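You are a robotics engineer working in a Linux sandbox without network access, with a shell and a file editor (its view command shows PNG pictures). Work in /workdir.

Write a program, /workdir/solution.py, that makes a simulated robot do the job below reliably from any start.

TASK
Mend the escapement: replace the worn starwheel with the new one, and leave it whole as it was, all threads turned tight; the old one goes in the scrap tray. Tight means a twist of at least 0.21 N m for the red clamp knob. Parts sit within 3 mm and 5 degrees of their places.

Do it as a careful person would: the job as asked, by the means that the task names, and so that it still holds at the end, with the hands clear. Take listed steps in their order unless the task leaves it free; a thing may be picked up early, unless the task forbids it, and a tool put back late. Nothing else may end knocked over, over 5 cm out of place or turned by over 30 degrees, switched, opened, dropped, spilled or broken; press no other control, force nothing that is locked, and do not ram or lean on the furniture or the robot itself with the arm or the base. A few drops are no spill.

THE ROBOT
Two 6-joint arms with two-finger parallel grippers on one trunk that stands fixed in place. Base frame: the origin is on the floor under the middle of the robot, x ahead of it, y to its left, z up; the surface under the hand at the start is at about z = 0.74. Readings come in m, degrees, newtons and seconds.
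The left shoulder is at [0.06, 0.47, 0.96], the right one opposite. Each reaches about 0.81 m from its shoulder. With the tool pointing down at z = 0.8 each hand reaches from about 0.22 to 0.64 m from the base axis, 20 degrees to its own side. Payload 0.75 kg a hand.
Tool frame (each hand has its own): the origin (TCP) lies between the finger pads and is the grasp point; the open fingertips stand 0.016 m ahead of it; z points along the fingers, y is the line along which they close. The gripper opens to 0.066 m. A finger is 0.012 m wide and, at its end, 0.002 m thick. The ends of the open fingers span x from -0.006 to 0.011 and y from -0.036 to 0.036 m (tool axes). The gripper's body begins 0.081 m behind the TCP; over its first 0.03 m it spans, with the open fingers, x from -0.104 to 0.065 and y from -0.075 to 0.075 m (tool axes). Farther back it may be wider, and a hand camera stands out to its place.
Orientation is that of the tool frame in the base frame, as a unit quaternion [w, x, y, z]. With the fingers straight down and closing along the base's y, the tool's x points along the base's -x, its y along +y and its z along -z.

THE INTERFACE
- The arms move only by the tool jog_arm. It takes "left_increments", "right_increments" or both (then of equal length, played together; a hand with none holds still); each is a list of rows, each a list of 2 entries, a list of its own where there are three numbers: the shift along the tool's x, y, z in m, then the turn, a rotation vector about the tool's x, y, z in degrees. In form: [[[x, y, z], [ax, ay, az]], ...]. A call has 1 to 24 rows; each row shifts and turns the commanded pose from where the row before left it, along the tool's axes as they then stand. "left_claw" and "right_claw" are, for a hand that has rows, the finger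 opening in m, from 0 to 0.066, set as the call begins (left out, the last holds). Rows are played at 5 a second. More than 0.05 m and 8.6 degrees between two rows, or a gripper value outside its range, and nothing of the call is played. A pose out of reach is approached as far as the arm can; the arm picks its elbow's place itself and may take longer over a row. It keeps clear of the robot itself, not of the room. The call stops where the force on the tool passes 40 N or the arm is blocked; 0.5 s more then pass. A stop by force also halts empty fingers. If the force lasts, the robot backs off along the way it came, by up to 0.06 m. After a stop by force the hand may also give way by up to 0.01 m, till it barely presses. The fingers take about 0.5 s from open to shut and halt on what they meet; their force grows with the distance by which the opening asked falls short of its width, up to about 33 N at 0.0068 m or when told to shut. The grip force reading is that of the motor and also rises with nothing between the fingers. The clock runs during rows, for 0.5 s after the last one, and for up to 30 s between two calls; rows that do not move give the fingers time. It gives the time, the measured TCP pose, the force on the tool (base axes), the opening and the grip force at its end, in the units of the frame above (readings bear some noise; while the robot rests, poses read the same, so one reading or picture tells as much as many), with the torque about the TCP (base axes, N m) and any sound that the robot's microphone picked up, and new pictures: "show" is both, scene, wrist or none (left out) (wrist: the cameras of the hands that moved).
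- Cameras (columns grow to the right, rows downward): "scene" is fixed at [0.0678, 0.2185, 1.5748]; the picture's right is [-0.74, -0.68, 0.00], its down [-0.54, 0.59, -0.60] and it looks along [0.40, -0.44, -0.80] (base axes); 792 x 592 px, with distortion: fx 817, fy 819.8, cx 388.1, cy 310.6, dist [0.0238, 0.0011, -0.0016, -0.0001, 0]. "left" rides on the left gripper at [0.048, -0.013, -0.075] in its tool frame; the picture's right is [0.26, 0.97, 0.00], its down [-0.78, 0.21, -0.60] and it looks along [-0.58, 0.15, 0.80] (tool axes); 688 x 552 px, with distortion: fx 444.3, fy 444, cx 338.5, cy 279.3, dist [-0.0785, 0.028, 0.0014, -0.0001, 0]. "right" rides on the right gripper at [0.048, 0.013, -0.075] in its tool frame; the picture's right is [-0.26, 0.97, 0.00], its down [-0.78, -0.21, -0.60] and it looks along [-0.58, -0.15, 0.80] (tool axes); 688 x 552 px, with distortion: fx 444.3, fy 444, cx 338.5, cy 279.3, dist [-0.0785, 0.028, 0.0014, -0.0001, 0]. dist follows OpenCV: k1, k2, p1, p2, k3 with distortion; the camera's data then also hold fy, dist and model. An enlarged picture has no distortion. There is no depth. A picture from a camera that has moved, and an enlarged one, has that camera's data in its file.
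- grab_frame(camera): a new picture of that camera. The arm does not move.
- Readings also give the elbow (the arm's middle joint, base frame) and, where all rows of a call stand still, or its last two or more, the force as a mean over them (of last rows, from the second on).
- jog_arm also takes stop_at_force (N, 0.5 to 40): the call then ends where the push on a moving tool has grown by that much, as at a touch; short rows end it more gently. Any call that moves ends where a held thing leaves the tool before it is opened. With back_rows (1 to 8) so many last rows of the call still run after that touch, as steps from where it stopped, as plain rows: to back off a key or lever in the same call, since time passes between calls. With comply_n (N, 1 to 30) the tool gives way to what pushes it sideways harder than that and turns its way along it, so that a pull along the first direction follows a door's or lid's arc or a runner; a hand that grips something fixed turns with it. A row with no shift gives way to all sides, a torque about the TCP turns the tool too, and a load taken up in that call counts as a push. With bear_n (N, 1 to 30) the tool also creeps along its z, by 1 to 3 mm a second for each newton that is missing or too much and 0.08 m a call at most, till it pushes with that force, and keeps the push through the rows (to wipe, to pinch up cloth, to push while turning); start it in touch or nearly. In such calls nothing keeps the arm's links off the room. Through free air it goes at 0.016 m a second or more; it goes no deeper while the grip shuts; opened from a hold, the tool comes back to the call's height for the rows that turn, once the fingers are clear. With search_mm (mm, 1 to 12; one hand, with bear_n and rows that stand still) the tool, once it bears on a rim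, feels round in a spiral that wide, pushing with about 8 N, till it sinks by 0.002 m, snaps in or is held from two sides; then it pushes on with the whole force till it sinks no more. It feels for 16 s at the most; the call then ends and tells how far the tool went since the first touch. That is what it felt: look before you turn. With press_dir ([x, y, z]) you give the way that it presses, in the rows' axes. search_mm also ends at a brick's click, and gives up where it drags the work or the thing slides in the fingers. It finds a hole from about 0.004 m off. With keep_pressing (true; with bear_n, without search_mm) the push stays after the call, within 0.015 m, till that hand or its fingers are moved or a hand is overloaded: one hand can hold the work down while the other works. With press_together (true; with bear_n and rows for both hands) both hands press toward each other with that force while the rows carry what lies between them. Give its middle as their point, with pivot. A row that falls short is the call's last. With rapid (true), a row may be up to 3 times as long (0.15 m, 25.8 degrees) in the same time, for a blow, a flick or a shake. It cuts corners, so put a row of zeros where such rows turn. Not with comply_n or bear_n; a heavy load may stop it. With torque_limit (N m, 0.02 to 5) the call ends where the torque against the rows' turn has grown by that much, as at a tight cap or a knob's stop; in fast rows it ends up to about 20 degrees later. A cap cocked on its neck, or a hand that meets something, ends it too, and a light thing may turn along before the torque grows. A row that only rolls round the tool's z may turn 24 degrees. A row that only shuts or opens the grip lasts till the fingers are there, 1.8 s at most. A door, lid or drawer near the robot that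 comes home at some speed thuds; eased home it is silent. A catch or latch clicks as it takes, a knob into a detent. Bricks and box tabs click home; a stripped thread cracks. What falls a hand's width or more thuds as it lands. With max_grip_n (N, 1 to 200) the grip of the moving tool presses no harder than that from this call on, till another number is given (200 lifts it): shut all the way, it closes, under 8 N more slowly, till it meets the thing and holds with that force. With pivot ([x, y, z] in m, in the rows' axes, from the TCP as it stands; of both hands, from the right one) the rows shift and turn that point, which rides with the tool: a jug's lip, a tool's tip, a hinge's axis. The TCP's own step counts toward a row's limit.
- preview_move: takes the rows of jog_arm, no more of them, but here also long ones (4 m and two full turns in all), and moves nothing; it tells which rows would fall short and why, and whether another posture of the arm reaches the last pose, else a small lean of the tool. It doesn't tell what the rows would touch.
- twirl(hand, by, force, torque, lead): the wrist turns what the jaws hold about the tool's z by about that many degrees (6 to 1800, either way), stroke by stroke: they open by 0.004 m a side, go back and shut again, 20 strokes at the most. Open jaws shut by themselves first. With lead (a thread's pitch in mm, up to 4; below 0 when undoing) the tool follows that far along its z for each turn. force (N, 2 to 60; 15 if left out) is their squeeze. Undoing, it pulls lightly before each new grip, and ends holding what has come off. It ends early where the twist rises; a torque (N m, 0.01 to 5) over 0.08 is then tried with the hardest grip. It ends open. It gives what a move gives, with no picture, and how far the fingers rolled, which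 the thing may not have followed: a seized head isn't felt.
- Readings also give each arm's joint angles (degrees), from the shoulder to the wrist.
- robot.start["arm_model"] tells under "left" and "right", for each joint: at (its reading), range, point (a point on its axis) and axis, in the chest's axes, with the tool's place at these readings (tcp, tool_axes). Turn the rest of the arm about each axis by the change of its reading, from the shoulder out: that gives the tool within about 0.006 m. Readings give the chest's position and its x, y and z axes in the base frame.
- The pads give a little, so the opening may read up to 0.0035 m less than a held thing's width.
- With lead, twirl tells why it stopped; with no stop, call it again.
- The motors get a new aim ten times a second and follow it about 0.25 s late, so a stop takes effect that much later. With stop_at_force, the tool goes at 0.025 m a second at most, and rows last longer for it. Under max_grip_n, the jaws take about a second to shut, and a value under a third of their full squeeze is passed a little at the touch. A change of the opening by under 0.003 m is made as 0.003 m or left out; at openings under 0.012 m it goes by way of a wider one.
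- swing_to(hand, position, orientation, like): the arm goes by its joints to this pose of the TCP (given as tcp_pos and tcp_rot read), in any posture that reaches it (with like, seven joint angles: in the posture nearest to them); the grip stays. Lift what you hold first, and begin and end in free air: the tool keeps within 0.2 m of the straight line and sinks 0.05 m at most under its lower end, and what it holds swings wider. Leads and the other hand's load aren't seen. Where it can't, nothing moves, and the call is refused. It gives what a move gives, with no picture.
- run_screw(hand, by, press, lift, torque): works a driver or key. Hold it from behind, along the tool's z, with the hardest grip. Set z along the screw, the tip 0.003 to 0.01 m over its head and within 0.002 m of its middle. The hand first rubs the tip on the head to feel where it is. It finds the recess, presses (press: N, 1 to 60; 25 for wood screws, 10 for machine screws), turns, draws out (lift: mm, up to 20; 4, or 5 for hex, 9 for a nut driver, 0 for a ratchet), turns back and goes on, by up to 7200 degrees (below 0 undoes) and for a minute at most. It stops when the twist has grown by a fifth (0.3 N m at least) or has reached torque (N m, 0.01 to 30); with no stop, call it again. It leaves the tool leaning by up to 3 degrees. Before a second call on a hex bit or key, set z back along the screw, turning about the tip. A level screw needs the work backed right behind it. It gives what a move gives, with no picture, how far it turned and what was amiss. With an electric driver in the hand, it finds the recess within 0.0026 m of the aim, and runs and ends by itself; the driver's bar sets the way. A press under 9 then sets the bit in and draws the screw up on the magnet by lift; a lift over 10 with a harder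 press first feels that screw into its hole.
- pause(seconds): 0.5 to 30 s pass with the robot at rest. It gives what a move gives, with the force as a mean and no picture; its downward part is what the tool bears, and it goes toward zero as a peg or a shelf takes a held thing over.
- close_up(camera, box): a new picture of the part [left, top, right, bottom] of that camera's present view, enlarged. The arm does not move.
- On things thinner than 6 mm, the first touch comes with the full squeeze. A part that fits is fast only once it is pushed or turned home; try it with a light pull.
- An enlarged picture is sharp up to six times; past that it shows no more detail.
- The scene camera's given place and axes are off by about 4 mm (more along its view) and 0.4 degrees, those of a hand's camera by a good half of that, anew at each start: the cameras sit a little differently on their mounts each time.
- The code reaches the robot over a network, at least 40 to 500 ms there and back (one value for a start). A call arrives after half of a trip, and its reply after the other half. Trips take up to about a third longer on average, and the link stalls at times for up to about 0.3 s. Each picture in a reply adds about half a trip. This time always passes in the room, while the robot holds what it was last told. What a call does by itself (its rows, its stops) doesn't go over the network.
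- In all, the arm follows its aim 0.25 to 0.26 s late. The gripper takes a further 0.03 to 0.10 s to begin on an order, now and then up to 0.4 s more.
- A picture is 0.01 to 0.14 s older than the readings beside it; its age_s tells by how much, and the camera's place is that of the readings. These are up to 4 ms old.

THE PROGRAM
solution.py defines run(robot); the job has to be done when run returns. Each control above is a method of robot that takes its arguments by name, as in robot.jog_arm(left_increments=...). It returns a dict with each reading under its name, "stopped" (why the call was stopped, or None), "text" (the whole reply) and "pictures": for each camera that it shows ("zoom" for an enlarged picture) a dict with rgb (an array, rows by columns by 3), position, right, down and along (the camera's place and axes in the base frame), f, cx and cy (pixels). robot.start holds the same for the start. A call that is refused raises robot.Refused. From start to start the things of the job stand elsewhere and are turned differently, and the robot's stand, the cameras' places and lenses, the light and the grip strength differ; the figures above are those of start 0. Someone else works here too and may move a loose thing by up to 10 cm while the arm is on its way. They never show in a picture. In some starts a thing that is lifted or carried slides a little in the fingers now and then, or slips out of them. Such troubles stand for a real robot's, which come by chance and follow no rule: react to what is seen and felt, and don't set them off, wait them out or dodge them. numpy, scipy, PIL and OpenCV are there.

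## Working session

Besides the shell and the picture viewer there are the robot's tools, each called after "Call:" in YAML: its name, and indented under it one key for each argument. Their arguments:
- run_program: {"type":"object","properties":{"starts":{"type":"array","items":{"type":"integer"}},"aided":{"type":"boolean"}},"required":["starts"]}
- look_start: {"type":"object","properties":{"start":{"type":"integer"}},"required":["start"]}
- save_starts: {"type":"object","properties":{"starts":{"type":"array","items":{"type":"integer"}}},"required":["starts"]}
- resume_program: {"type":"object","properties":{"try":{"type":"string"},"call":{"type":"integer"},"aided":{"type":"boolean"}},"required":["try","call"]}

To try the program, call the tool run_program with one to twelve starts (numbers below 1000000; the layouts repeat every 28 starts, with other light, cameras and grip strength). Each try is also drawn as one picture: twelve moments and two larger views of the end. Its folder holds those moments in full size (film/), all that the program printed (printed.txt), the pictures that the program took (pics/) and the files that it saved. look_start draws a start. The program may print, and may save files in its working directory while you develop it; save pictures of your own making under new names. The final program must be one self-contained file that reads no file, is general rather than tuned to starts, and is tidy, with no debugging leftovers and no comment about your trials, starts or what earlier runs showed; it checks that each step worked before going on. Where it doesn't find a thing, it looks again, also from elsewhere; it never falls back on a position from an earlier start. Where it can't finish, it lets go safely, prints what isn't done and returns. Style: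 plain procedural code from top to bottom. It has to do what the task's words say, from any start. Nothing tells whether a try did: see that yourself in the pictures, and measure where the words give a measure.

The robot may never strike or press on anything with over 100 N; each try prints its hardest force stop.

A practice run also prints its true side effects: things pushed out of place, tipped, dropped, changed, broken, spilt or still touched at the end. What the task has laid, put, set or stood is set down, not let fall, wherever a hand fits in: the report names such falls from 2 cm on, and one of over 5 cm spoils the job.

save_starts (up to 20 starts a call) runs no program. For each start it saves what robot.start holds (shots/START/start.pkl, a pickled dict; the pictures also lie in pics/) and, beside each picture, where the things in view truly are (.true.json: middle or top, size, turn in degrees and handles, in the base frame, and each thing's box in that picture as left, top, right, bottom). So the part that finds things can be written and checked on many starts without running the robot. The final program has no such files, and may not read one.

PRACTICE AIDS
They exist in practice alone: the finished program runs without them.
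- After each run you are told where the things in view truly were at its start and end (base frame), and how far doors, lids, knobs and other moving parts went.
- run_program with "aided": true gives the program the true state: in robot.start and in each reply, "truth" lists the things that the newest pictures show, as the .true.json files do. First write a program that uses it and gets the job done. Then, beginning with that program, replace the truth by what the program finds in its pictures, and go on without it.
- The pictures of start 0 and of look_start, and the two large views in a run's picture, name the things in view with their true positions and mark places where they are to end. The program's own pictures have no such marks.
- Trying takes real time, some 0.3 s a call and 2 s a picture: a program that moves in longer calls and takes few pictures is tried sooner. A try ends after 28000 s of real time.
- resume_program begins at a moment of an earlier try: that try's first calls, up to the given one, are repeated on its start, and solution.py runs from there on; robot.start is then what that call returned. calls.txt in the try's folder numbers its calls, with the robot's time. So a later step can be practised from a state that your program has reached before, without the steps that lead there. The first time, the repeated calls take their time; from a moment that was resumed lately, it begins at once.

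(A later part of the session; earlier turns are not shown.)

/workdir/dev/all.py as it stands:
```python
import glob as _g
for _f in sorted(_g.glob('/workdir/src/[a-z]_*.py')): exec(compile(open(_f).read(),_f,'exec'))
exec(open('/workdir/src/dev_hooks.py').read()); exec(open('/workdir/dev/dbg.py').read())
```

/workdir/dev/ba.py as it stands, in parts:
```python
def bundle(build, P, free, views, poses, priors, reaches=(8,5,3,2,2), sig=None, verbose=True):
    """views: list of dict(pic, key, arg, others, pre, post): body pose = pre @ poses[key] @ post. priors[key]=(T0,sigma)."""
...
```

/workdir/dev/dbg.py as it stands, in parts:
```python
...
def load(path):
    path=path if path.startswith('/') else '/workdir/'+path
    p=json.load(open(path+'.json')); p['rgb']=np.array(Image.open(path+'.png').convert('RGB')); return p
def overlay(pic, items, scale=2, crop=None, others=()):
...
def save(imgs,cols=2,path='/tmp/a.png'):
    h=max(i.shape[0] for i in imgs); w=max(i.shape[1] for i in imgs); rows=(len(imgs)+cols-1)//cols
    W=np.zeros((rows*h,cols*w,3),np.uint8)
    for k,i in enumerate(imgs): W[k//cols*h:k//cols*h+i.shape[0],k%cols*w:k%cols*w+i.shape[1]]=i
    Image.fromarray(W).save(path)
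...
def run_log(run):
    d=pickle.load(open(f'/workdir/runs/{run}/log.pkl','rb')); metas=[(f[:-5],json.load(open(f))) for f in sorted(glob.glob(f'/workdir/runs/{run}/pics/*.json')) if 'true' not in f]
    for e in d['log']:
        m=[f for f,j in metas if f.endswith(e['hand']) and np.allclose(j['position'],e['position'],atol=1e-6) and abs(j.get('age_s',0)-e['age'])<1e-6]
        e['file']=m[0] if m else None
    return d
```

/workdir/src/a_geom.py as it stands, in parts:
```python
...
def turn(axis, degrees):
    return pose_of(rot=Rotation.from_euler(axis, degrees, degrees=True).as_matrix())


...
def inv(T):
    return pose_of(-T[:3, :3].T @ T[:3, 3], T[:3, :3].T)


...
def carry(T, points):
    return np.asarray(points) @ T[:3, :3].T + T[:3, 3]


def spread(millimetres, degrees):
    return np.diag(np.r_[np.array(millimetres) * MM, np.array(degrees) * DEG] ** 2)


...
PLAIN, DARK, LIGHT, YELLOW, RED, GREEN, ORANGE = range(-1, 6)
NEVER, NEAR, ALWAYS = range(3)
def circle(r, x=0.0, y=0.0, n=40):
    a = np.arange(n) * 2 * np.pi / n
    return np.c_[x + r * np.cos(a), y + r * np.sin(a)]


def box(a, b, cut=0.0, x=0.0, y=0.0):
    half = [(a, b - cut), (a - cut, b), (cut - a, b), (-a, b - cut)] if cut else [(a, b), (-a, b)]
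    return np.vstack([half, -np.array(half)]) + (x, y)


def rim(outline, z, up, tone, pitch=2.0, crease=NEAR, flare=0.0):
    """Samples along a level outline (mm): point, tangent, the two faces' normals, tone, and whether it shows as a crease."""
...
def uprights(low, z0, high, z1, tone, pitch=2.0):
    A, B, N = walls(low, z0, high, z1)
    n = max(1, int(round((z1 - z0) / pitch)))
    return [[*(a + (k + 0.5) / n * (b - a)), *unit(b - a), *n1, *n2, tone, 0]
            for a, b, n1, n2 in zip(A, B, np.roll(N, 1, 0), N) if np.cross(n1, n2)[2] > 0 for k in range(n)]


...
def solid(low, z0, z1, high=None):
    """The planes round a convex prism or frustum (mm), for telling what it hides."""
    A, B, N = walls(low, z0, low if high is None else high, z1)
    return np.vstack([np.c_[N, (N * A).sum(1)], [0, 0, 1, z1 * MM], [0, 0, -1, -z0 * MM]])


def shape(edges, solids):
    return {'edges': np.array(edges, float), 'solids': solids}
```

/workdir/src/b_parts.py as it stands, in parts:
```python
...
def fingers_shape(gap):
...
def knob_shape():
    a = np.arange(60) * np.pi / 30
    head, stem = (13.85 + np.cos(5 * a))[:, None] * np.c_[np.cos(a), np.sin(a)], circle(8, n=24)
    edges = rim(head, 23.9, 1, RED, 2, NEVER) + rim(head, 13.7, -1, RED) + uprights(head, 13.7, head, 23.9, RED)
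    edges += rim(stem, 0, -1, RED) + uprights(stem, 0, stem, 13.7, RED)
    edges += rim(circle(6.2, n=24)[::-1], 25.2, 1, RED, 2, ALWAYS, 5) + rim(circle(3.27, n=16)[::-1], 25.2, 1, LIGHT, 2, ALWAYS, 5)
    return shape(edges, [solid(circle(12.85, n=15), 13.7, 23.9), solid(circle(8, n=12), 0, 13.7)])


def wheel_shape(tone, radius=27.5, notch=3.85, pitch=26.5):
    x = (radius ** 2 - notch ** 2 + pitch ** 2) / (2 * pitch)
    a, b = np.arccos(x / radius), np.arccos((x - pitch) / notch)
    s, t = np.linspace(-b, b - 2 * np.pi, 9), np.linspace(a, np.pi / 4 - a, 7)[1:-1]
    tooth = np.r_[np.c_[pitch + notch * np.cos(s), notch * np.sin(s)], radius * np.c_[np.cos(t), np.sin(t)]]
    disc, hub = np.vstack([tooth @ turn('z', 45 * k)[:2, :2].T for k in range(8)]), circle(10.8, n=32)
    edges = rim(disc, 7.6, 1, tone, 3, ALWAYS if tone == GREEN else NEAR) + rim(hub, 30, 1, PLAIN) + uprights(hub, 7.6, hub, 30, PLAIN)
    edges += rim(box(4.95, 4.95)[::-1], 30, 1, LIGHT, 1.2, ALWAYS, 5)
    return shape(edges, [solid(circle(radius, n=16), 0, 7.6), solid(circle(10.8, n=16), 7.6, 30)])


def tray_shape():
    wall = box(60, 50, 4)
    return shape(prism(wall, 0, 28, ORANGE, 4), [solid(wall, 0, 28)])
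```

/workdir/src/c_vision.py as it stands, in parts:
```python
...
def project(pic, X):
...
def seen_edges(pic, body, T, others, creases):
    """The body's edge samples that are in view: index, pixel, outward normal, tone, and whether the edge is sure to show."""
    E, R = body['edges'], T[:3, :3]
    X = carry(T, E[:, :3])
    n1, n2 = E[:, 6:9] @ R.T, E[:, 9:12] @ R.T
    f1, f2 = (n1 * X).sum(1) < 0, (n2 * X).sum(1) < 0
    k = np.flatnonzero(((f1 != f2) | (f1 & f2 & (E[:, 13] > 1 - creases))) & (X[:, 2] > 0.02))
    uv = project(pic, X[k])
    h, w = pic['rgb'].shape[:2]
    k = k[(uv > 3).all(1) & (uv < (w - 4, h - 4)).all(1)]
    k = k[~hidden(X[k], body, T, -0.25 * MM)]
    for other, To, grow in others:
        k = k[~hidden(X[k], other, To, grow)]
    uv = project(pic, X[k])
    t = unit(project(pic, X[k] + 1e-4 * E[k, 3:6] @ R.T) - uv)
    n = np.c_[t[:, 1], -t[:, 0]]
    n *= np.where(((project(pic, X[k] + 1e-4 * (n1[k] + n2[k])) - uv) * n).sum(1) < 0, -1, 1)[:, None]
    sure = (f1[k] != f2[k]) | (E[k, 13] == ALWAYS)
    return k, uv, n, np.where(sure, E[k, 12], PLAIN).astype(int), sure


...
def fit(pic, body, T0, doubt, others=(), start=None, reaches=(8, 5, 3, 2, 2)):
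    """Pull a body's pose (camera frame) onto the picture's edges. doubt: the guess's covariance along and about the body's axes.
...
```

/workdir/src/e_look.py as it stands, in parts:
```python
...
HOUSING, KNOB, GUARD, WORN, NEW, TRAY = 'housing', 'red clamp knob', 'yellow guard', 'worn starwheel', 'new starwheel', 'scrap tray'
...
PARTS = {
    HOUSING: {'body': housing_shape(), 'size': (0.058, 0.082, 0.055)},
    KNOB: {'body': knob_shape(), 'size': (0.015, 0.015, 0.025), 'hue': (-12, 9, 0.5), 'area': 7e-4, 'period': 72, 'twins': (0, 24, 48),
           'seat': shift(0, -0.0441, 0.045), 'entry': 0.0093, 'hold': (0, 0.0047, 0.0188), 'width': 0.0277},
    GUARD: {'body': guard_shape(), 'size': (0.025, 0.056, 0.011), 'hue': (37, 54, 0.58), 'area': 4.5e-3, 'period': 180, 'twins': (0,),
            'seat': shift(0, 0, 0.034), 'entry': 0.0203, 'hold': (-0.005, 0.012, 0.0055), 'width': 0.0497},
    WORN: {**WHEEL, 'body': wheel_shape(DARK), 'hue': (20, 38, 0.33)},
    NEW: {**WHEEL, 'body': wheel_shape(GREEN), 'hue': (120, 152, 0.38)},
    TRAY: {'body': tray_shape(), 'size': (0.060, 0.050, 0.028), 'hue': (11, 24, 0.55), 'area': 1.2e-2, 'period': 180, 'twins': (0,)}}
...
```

View /tmp/a.png

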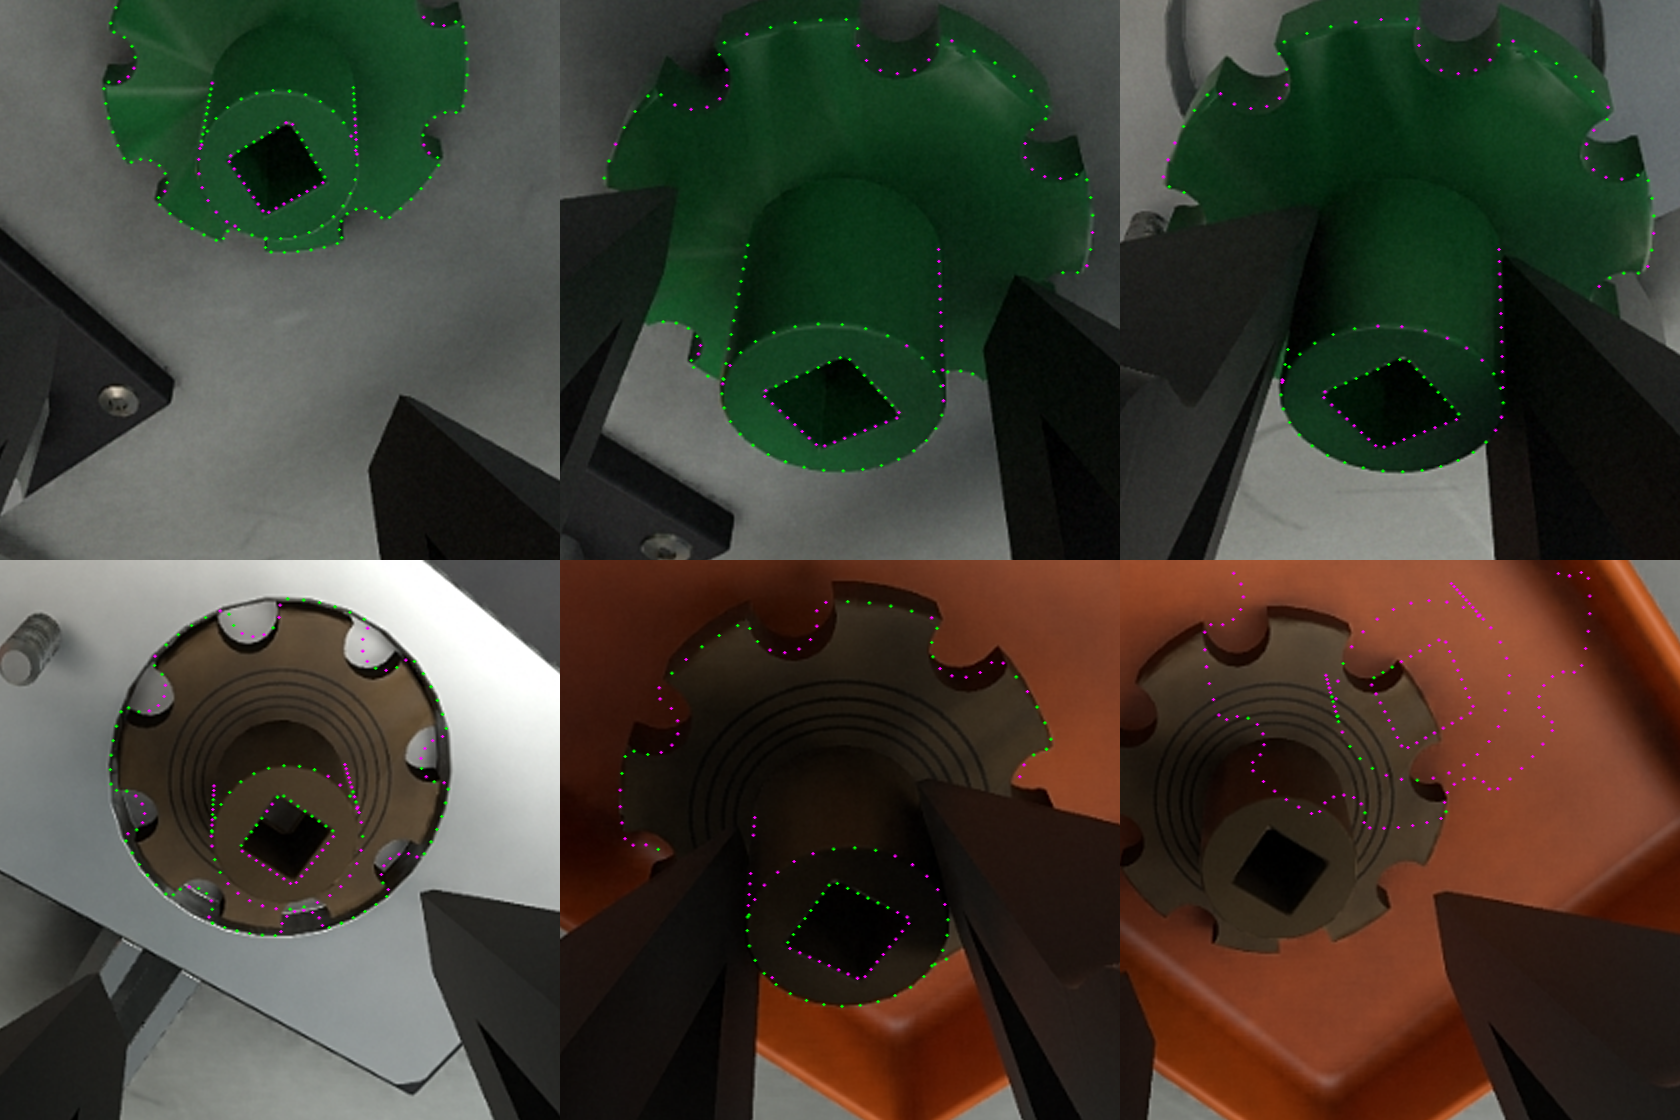

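```bash
cd /workdir && python - <<'E'
s=open('src/c_vision.py').read()
old="""    n *= np.where(((project(pic, X[k] + 1e-4 * (n1[k] + n2[k])) - uv) * n).sum(1) < 0, -1, 1)[:, None]
"""
new="""    away = n2[k] + n1[k] * np.where(f1[k] != f2[k], 1, -(n1[k] * n2[k]).sum(1))[:, None]
    n *= np.where(((project(pic, X[k] + 1e-4 * away) - uv) * n).sum(1) < 0, -1, 1)[:, None]
"""
assert old in s
open('src/c_vision.py','w').write(s.replace(old,new))
E
cat > /tmp/t6.py <<'E'
exec(open('/workdir/dev/all.py').read()); exec(open('/workdir/dev/ba.py').read())
d=run_log('009_start0'); d6=run_log('006_start0')
def build(P,tone):
    radius,notch,pitch=P['R'],P['n'],P['p']
    x = (radius ** 2 - notch ** 2 + pitch ** 2) / (2 * pitch)
    a, b = np.arccos(x / radius), np.arccos((x - pitch) / notch)
    s, t = np.linspace(-b, b - 2 * np.pi, 7), np.linspace(a, np.pi / 4 - a, 7)[1:-1]
    tooth = np.r_[np.c_[pitch + notch * np.cos(s), notch * np.sin(s)], radius * np.c_[np.cos(t), np.sin(t)]]
    disc, hub = np.vstack([tooth @ turn('z', 45 * k)[:2, :2].T for k in range(8)]), circle(P['hr'], n=32)
    edges = rim(disc, P['h'], 1, tone, 5) + rim(disc, P['h0'], -1, tone, 5) + rim(circle(P['hr2'], n=32), P['ht'], 1, PLAIN,5) + uprights(hub, 8, hub, 30, PLAIN)
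    edges += rim(box(P['b'],P['b'])[::-1], P['ht'], 1, LIGHT, 1.25, ALWAYS, 5)
    wedge=np.array([[0,0],tooth[6],tooth[9],tooth[0]@turn('z',45)[:2,:2].T])
    wedge=np.array([[0,0],tooth[5]*[1,1],tooth[6],tooth[9],tooth[0]@turn('z',45)[:2,:2].T,tooth[1]@turn('z',45)[:2,:2].T])
    return shape(edges, [solid(circle(pitch-notch, n=16), 0, P['h']), solid(circle(P['hr'], n=16), P['h'], 30)]+[solid(np.array([[0,0],tooth[6],tooth[9],tooth[0]@turn('z',45)[:2,:2].T])@turn('z',45*k)[:2,:2].T,0,P['h']) for k in range(8)])
if __name__=='__main__':
  for name,tone,log,P in ((NEW,GREEN,d['log'],dict(R=27.5,n=3.85,p=26.5,h=7.6,h0=0,hr=10.8,hr2=10.8,ht=30,b=4.95)),(WORN,PLAIN,d6['log'],dict(R=27.,n=4.4,p=26.,h=7.6,h0=0,hr=10.8,hr2=10.8,ht=30,b=4.95))):
    views=[];poses={};pri={}
    for e in log:
        if name not in e['name'] or e['seen']['share']<.4: continue
        T=e['seen']['pose']; oth=[(fingers_shape(e['gap']),inv(e['mount']),.001)]
        seated=np.linalg.norm(carry(e['camera']@T,[[0,0,0]])[0]-carry(e['at'][HOUSING],[[0,0,.03]])[0])<.009
        if seated:
            T=inv(e['camera'])@e['at'][HOUSING]@PARTS[name]['seat'] if name==WORN else T
            oth.append((PARTS[HOUSING]['body'],inv(e['camera'])@e['at'][HOUSING],-.0005))
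        key=e['file']; poses[key]=T; pri[key]=(T,[.001]*3+[.01,.01,.03])
        views.append(dict(pic=load(key),key=key,arg=tone,others=oth))
    for it in range(2): P,poses=bundle(build,P,[k for k in P if k not in ('ht',)],views,poses,pri,reaches=(8,5,3,2,2) if it==0 else (3,2,2),sig={'h0':.01})
    imgs=[]
    for v in views[0::2][:6]:
        T=poses[v['key']]; u,w=project(v['pic'],carry(T,[[0,0,.012]]))[0]; r=140; u=np.clip(u,r,688-r); w=np.clip(w,r,552-r)
        imgs.append(overlay(v['pic'],[(build(P,tone),T)],2,(u-r,w-r,u+r,w+r),v['others']))
        s=fit(v['pic'],build(P,tone),T,spread([2]*3,[2]*3),v['others']); print(round(s['share'],2),s['count'],end='; ')
    save(imgs,3,f'/tmp/{name[:3]}.png')
E
python /tmp/t6.py
```

```text
inl 0.89 rms 0.39 {'R': '27.44~0.07', 'n': '4.16~0.03', 'p': '26.46~0.08', 'h': '7.57~0.06', 'h0': '0.00~0.01', 'hr': '11.16~0.04', 'hr2': '10.84~0.04', 'b': '5.00~0.02'}
inl 0.9 rms 0.39 {'R': '27.47~0.07', 'n': '4.17~0.03', 'p': '26.47~0.08', 'h': '7.55~0.06', 'h0': '0.00~0.01', 'hr': '11.16~0.04', 'hr2': '10.83~0.04', 'b': '5.00~0.02'}
0.85 131; 0.85 155; 0.92 119; 0.87 112; 0.93 58; inl 0.82 rms 0.49 {'R': '28.35~0.09', 'n': '5.00~0.04', 'p': '26.72~0.10', 'h': '7.07~0.12', 'h0': '0.00~0.01', 'hr': '11.09~0.05', 'hr2': '10.82~0.05', 'b': '4.99~0.03'}
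inl 0.82 rms 0.47 {'R': '28.32~0.09', 'n': '5.00~0.04', 'p': '26.88~0.10', 'h': '7.20~0.11', 'h0': '0.00~0.01', 'hr': '11.08~0.06', 'hr2': '10.82~0.05', 'b': '4.99~0.03'}
0.67 126; 0.74 116; 0.87 111; 0.79 160; 
```

View /tmp/new.png

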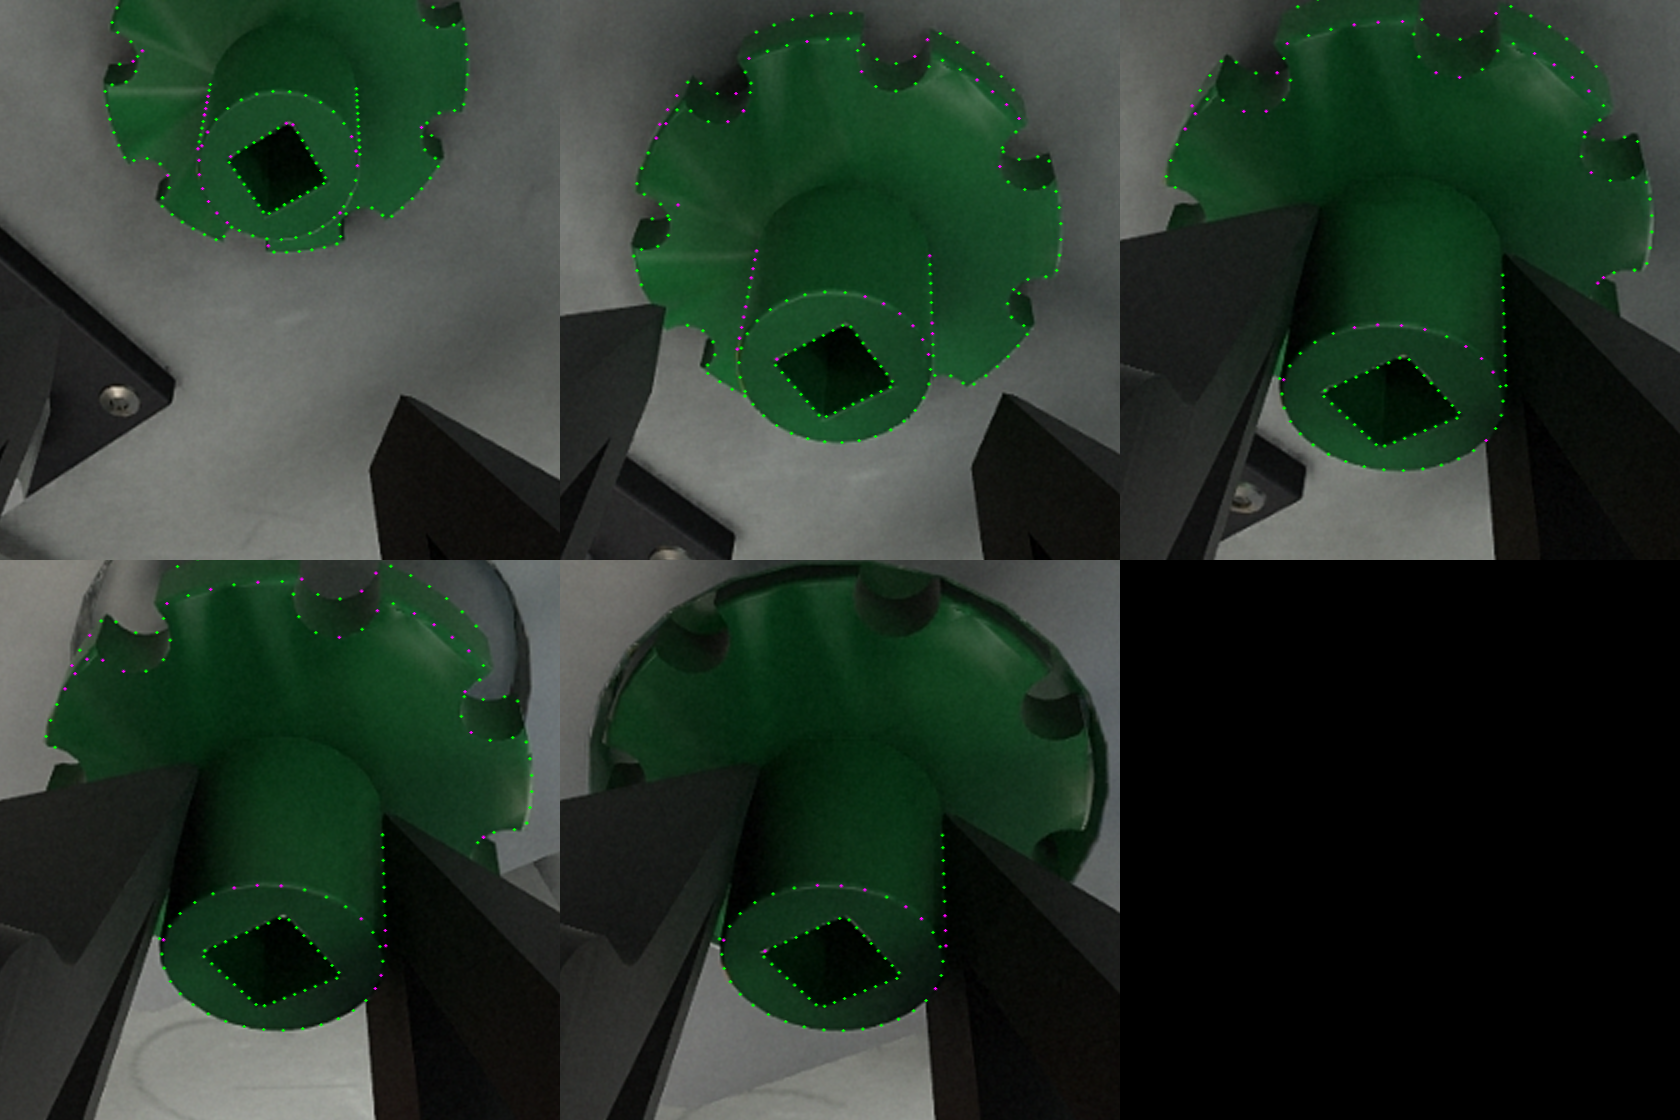

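View /tmp/wor.png

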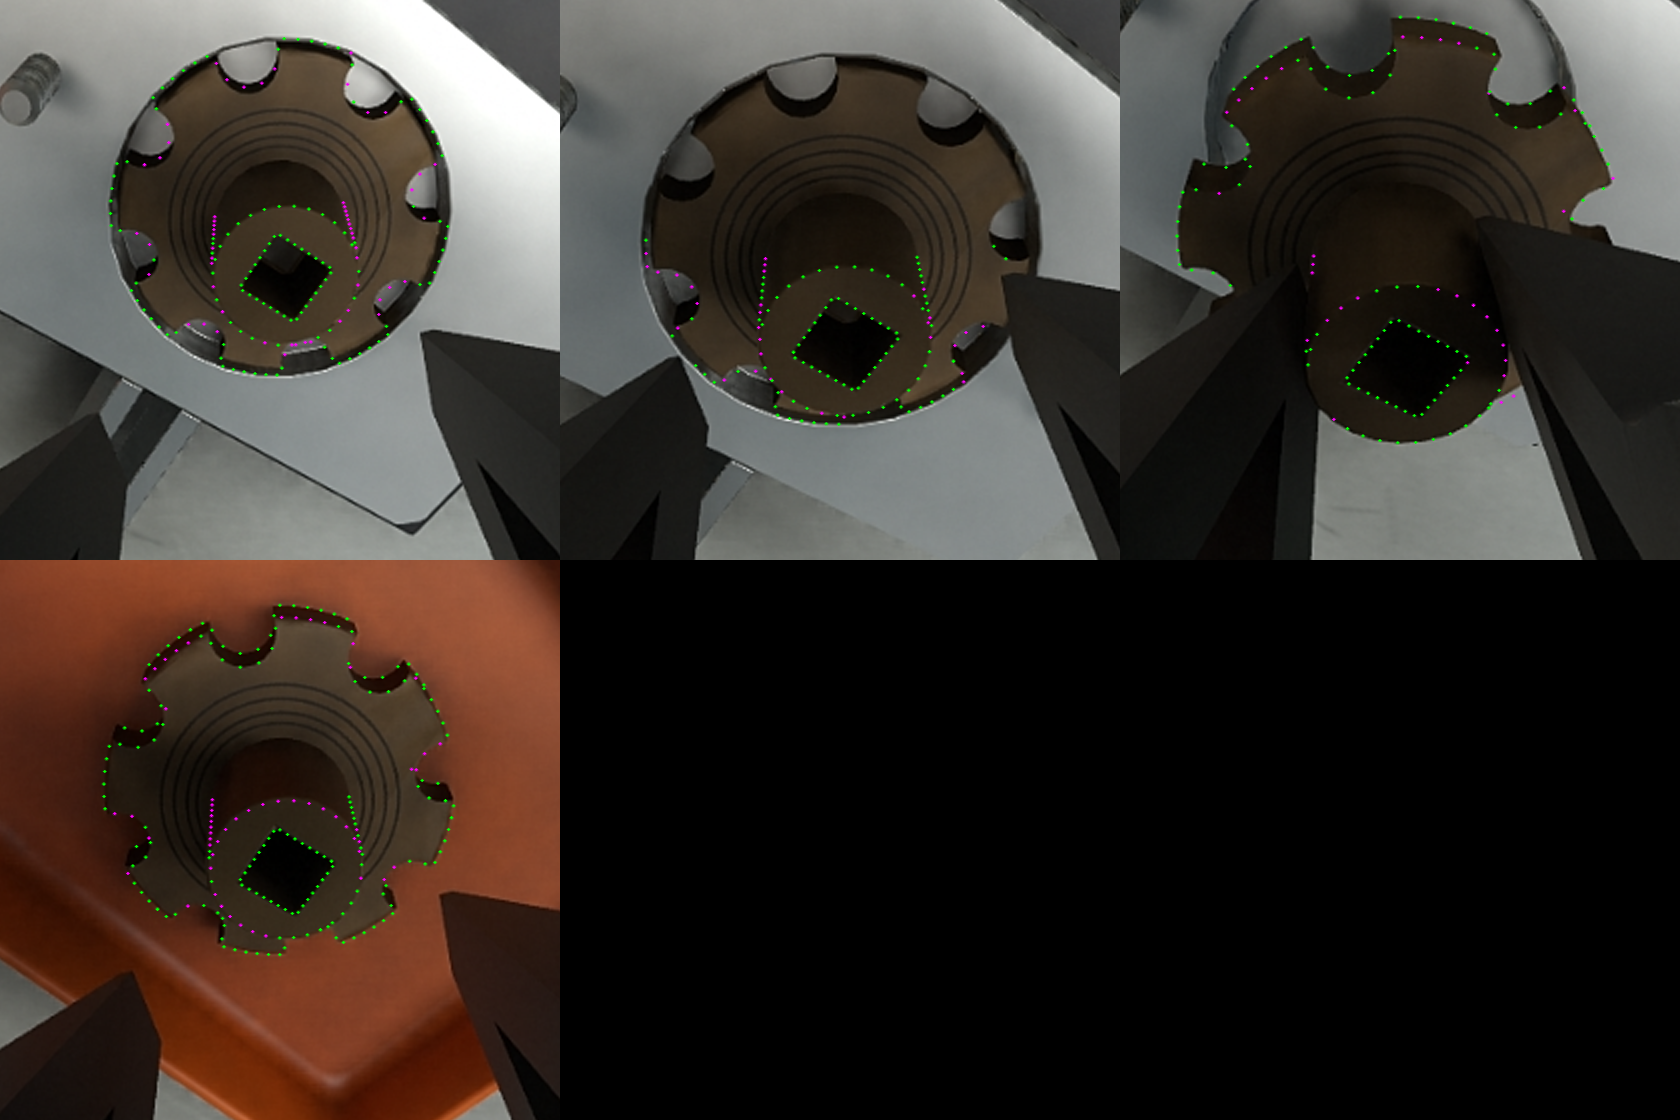

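```bash
cd /workdir && cat > /tmp/t7.py <<'E'
__name__='x'
exec(open('/tmp/t6.py').read())
import json
print([(t['name'],t.get('size')) for t in json.load(open('/workdir/shots/0/pics/000_scene.true.json'))['things']] if 0 else open(glob.glob('/workdir/shots/0/pics/*scene.true.json')[0]).read()[:1800].replace('\n','').replace('  ',''))
def do(name,build,P,free,arg,logs,sel,sig=None,r=140,zc=.012):
    views=[];poses={};pri={}
    for e in logs:
        if name not in e['name'] or not sel(e) or not e['file']: continue
        T=e['seen']['pose']; oth=[(fingers_shape(e['gap']),inv(e['mount']),.001)]
        key=e['file']; poses[key]=T; pri[key]=(T,[.001]*3+[.02,.02,.05])
        views.append(dict(pic=load(key),key=key,arg=arg,others=oth))
    for it in range(2): P,poses=bundle(build,P,free,views,poses,pri,reaches=(8,5,3,2,2) if it==0 else (3,2,2),sig=sig)
    imgs=[]
    for v in views[::max(1,len(views)//6)][:6]:
        T=poses[v['key']]; u,w=project(v['pic'],carry(T,[[0,0,zc]]))[0]; u=np.clip(u,r,688-r); w=np.clip(w,r,552-r)
        imgs.append(overlay(v['pic'],[(build(P,arg),T)],280/r,(u-r,w-r,u+r,w+r),v['others']))
        s=fit(v['pic'],build(P,arg),T,spread([2]*3,[2]*3),v['others']); print(round(s['share'],2),s['count'],end='; ')
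    save(imgs,3,f'/tmp/{name[:3]}.png'); print()
do(WORN,build,dict(R=27.,n=4.8,p=26.,h=7.6,h0=0,hr=11.1,hr2=10.83,ht=30,b=5),['R','n','p','h'],PLAIN,d6['log'],lambda e:e['seen']['share']>.4 and (e['camera']@e['seen']['pose'])[1,3]<-.1 or 'held' in e['name'])
def knob(P,arg):
    a = np.arange(40) * np.pi / 20
    def head(k=0): return (P['r']-k + P['a']*np.cos(5 * a)+P['a2']*np.cos(10*a))[:, None] * np.c_[np.cos(a), np.sin(a)]
    stem=circle(P['s'], n=24); stem2=circle(P['s2'],n=24)
    edges = rim(head(P['c']), P['z2'], 1, RED, 5, NEVER) + rim(head(P['c1']), P['z1'], -1, RED,5) + uprights(head(), 14, head(), 24, RED)
    edges += rim(stem, P['z0'], -1, RED,5) + uprights(stem, 0, stem2, 14, RED)
    edges += rim(circle(P['o'], n=24)[::-1], P['zo'], 1, RED, 5, ALWAYS, 5) + rim(circle(P['i'], n=16)[::-1], P['zo'], 1, LIGHT, 5, ALWAYS, 5)
    return shape(edges, [solid(circle(P['r']-P['a'], n=15), P['z1'], P['z2']), solid(circle(P['s']-.1, n=12), 0, P['z1'])])
P=dict(r=13.85,a=1,a2=0,c=0,c1=0,z2=23.9,z1=13.7,z0=0,s=8,s2=8,o=6.2,i=3.27,zo=25.2)
do(KNOB,knob,P,[k for k in P if k!='zo'],None,d6['log'],lambda e:e['seen']['share']>.5,r=100,zc=.016)
print([(e['name'][:4],round(e['seen']['share'],2)) for e in d6['log'] if KNOB in e['name']])
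E
python /tmp/t7.py
```

```text
{"time_s": 0.0, "things": [{"name": "new starwheel", "centre": [0.46, 0.106, 0.755], "size": [0.055, 0.055, 0.03], "yaw": -98.0, "tilt": 0, "foot_top_z": [0.74, 0.77], "box": [168, 488, 220, 539]}, {"name": "yellow guard", "centre": [0.44, -0.03, 0.779], "size": [0.112, 0.05, 0.011], "yaw": -90.0, "tilt": 0, "foot_top_z": [0.774, 0.785], "box": [244, 381, 344, 473]}, {"name": "red clamp knob", "centre": [0.44, -0.074, 0.797], "size": [0.029, 0.029, 0.024], "yaw": -90.0, "tilt": 0, "foot_top_z": [0.785, 0.809], "box": [309, 375, 336, 403]}, {"name": "worn starwheel", "centre": [0.44, -0.03, 0.781], "size": [0.055, 0.055, 0.03], "yaw": -90.0, "tilt": 0, "foot_top_z": [0.766, 0.796], "box": [280, 408, 320, 450]}, {"name": "scrap", "top": [0.462, -0.225, 0.744], "size": [0.114, 0.094], "yaw": -118.0}, {"name": "scrap tray", "centre": [0.462, -0.225, 0.754], "size": [0.12, 0.1, 0.028], "yaw": -118.0, "tilt": 0, "foot_top_z": [0.74, 0.768], "box": [342, 274, 457, 370]}, {"name": "blue gripper unit", "centre": [0.529, -0.515, 0.765], "size": [0.041, 0.04, 0.05], "yaw": 98.0, "tilt": 0, "foot_top_z": [0.74, 0.79], "box": [482, 145, 519, 194]}, {"name": "black star knob", "centre": [0.62, -0.515, 0.75], "size": [0.03, 0.03, 0.02], "yaw": -90.0, "tilt": 0, "foot_top_z": [0.74, 0.76], "box": [439, 136, 461, 156]}, {"name": "leaflet", "centre": [0.744, -0.121, 0.873], "size": [0.42, 0.193, 0.265], "yaw": -76.0, "tilt": 0, "foot_top_z": [0.74, 1.005], "box": [-33, -4, 333, 359]}, {"name": "blue gripper unit", "centre": [0.531, -0.615, 0.765], "size": [0.041, 0.04, 0.05], "yaw": -82.0, "tilt": 0, "foot_top_z": [0.74, 0.79], "box": [521, 113, 558, 158]}, {"name": "red clamp bar", "centre": [0.62, -0.61, 0.746], "size": [0.078, 0.024, 0.011], "yaw": -95.0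, "tilt": 0, "foot_top_z": [0.7
inl 0.92 rms 0.33 {'R': '27.57~0.07', 'n': '4.97~0.05', 'p': '26.45~0.10', 'h': '7.50~0.11'}
inl 0.92 rms 0.33 {'R': '27.57~0.07', 'n': '4.97~0.05', 'p': '26.46~0.10', 'h': '7.50~0.11'}
0.9 121; 0.81 115; 0.79 172; 
inl 0.96 rms 0.26 {'r': '13.80~0.05', 'a': '1.08~0.02', 'a2': '-0.01~0.02', 'c': '-0.08~0.05', 'c1': '-0.14~0.06', 'z2': '23.85~0.10', 'z1': '13.92~0.18', 'z0': '1.93~0.50', 's': '10.05~0.16', 's2': '8.00~2.00', 'o': '6.22~0.02', 'i': '3.36~0.02'}
inl 0.95 rms 0.26 {'r': '13.80~0.05', 'a': '1.08~0.02', 'a2': '-0.01~0.02', 'c': '-0.08~0.05', 'c1': '-0.15~0.06', 'z2': '23.85~0.10', 'z1': '13.94~0.18', 'z0': '2.97~0.48', 's': '10.43~0.15', 's2': '8.00~2.00', 'o': '6.22~0.02', 'i': '3.36~0.02'}
0.93 92; 0.84 83; 0.92 91; 0.87 86; 0.84 87; 0.84 77; 
[('red ', 0.34), ('red ', 0.79), ('red ', 0.77), ('red ', 0.68), ('red ', 0.73), ('red ', 0.74), ('red ', 0.75), ('red ', 0.75), ('red ', 0.74), ('red ', 0.67), ('red ', 0.71), ('held', 0.63), ('held', 0.68), ('red ', 0.84)]
```

View /tmp/red.png

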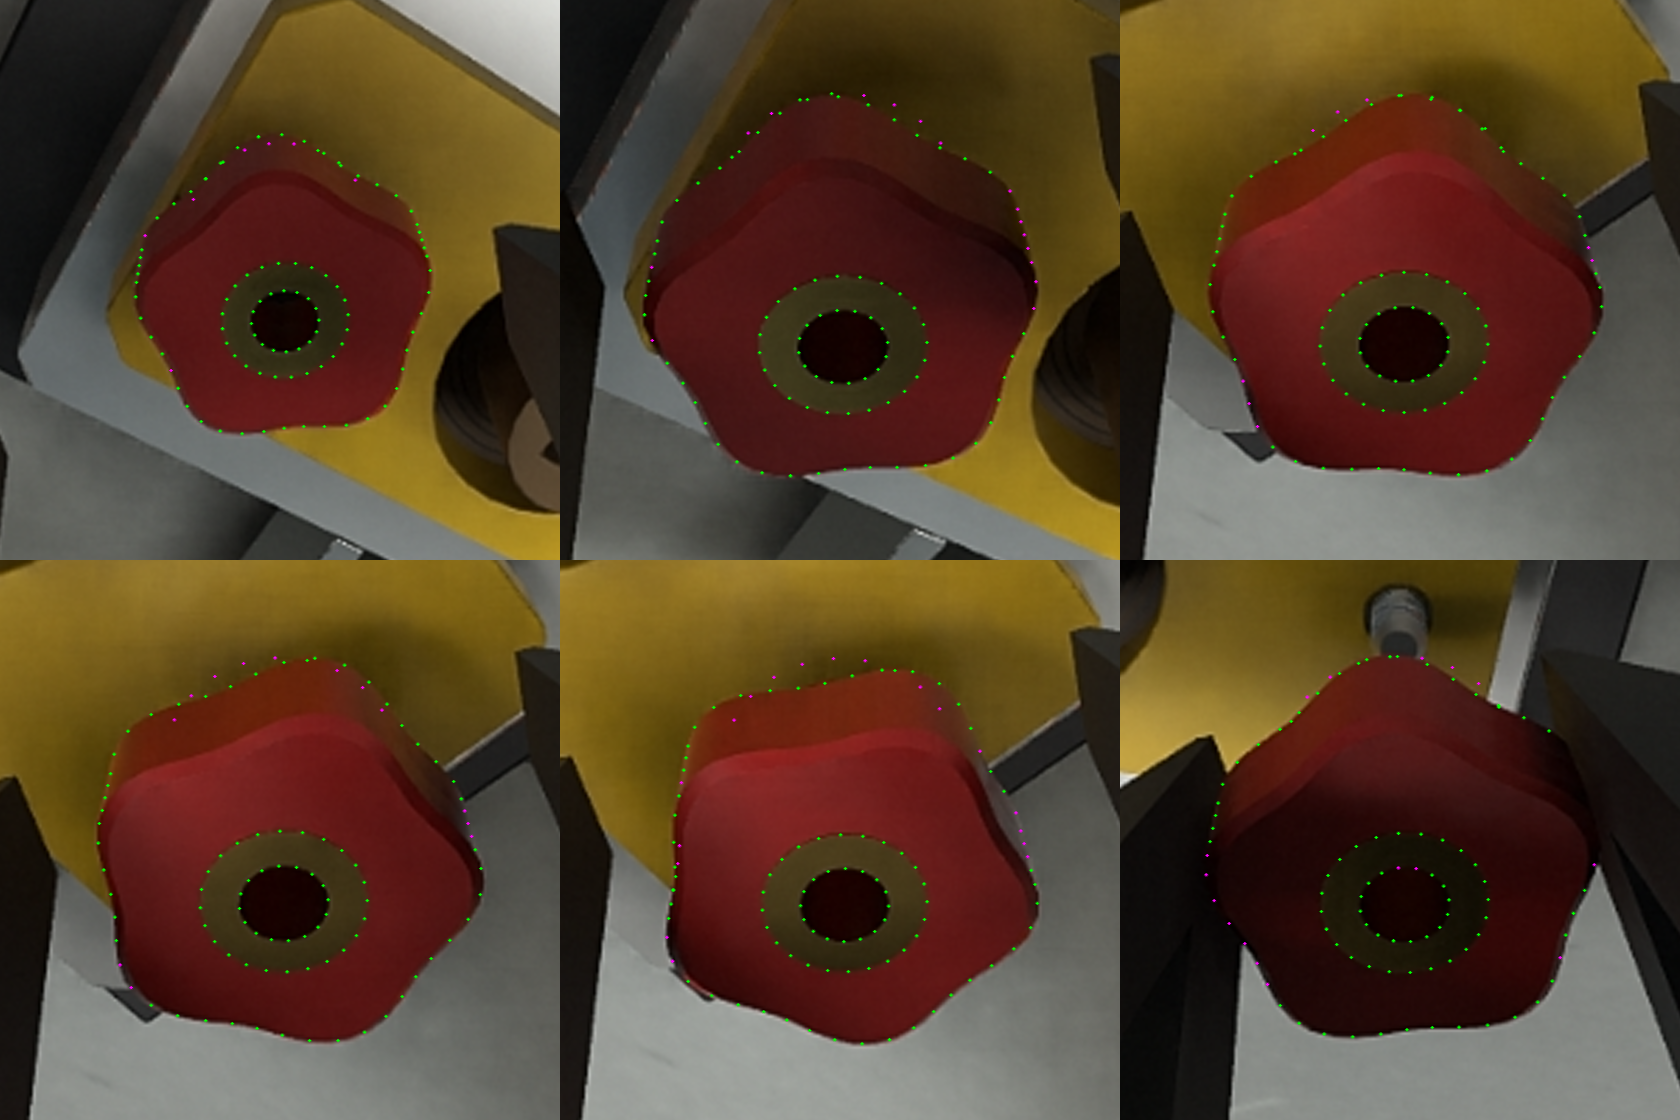

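```bash
cd /workdir && python - <<'E'
s=open('src/b_parts.py').read()
a=s.index('def wheel_shape'); b=s.index('def tray_shape')
s=s[:a]+'''def wheel_shape(tone, notch, radius=27.5, pitch=26.5):
    x = (radius ** 2 - notch ** 2 + pitch ** 2) / (2 * pitch)
    a, b = np.arccos(x / radius), np.arccos((x - pitch) / notch)
    s, t = np.linspace(-b, b - 2 * np.pi, 7), np.linspace(a, np.pi / 4 - a, 6)[1:]
    tooth = np.r_[np.c_[pitch + notch * np.cos(s), notch * np.sin(s)], radius * np.c_[np.cos(t), np.sin(t)]]
    teeth, hub = [tooth @ turn('z', 45 * k)[:2, :2].T for k in range(8)], circle(11.1, n=32)
    disc = np.vstack([tooth[:-1] for tooth in teeth])
    edges = rim(disc, 7.55, 1, tone, 5) + rim(disc, 0, -1, tone, 5) + rim(circle(10.83, n=32), 30, 1, PLAIN) + uprights(hub, 7.55, hub, 30, PLAIN)
    edges += rim(box(5, 5)[::-1], 30, 1, LIGHT, 1.25, ALWAYS, 5)
    solids = [solid(np.r_[[[0, 0]], tooth[[6, 9, 11]]], 0, 7.55) for tooth in teeth]
    return shape(edges, solids + [solid(circle(pitch - notch, n=16), 0, 7.55), solid(hub[::2], 7.55, 30)])


'''+s[b:]
s=s.replace("(13.85 + np.cos(5 * a))","(13.85 + 1.08 * np.cos(5 * a))").replace("rim(head, 13.7, -1, RED) + uprights(head, 13.7, head, 23.9, RED)","rim(head, 13.9, -1, RED) + uprights(head, 13.9, head, 23.9, RED)").replace("stem, 13.7","stem, 13.9").replace("circle(3.27","circle(3.36").replace("13.7, 23.9), solid(circle(8, n=12), 0, 13.7)","13.9, 23.9), solid(circle(8, n=12), 0, 13.9)")
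open('src/b_parts.py','w').write(s)
s=open('src/e_look.py').read()
s=s.replace("wheel_shape(DARK)","wheel_shape(PLAIN, 5)").replace("wheel_shape(GREEN)","wheel_shape(GREEN, 4.17)")
open('src/e_look.py','w').write(s)
E
cat > /tmp/t8.py <<'E'
exec(open('/workdir/dev/all.py').read())
d6=run_log('006_start0')
imgs=[]
for e in d6['log']:
    if e['time']>205 and e['file'] and e['name']==HOUSING: 
        pic=load(e['file']); print(e['file'],e['time'],e['load'])
        imgs.append(overlay(pic,[(PARTS[TRAY]['body'],inv(e['camera'])@e['at'][TRAY])],1))
print(sorted(glob.glob('/workdir/runs/006_start0/pics/1[67]*.png')))
imgs=[load(f[:-4])['rgb'] for f in sorted(glob.glob('/workdir/runs/006_start0/pics/17*right.png'))[:3]]+[load('start0/pics/000_right')['rgb']]
save(imgs,2)
E
python /tmp/t8.py
```

```text
/workdir/runs/006_start0/pics/154_right 218.8 None
/workdir/runs/006_start0/pics/157_right 221.2 None
/workdir/runs/006_start0/pics/159_right 223.7 None
/workdir/runs/006_start0/pics/161_right 226.1 None
/workdir/runs/006_start0/pics/170_right 238.1 worn starwheel
/workdir/runs/006_start0/pics/181_right 252.1 None
/workdir/runs/006_start0/pics/187_right 259.0 None
/workdir/runs/006_start0/pics/192_right 266.5 None
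/workdir/runs/006_start0/pics/198_right 275.3 None
/workdir/runs/006_start0/pics/203_right 282.4 None
['/workdir/runs/006_start0/pics/161_right.png', '/workdir/runs/006_start0/pics/165_right.png', '/workdir/runs/006_start0/pics/170_right.png', '/workdir/runs/006_start0/pics/177_right.png']
```

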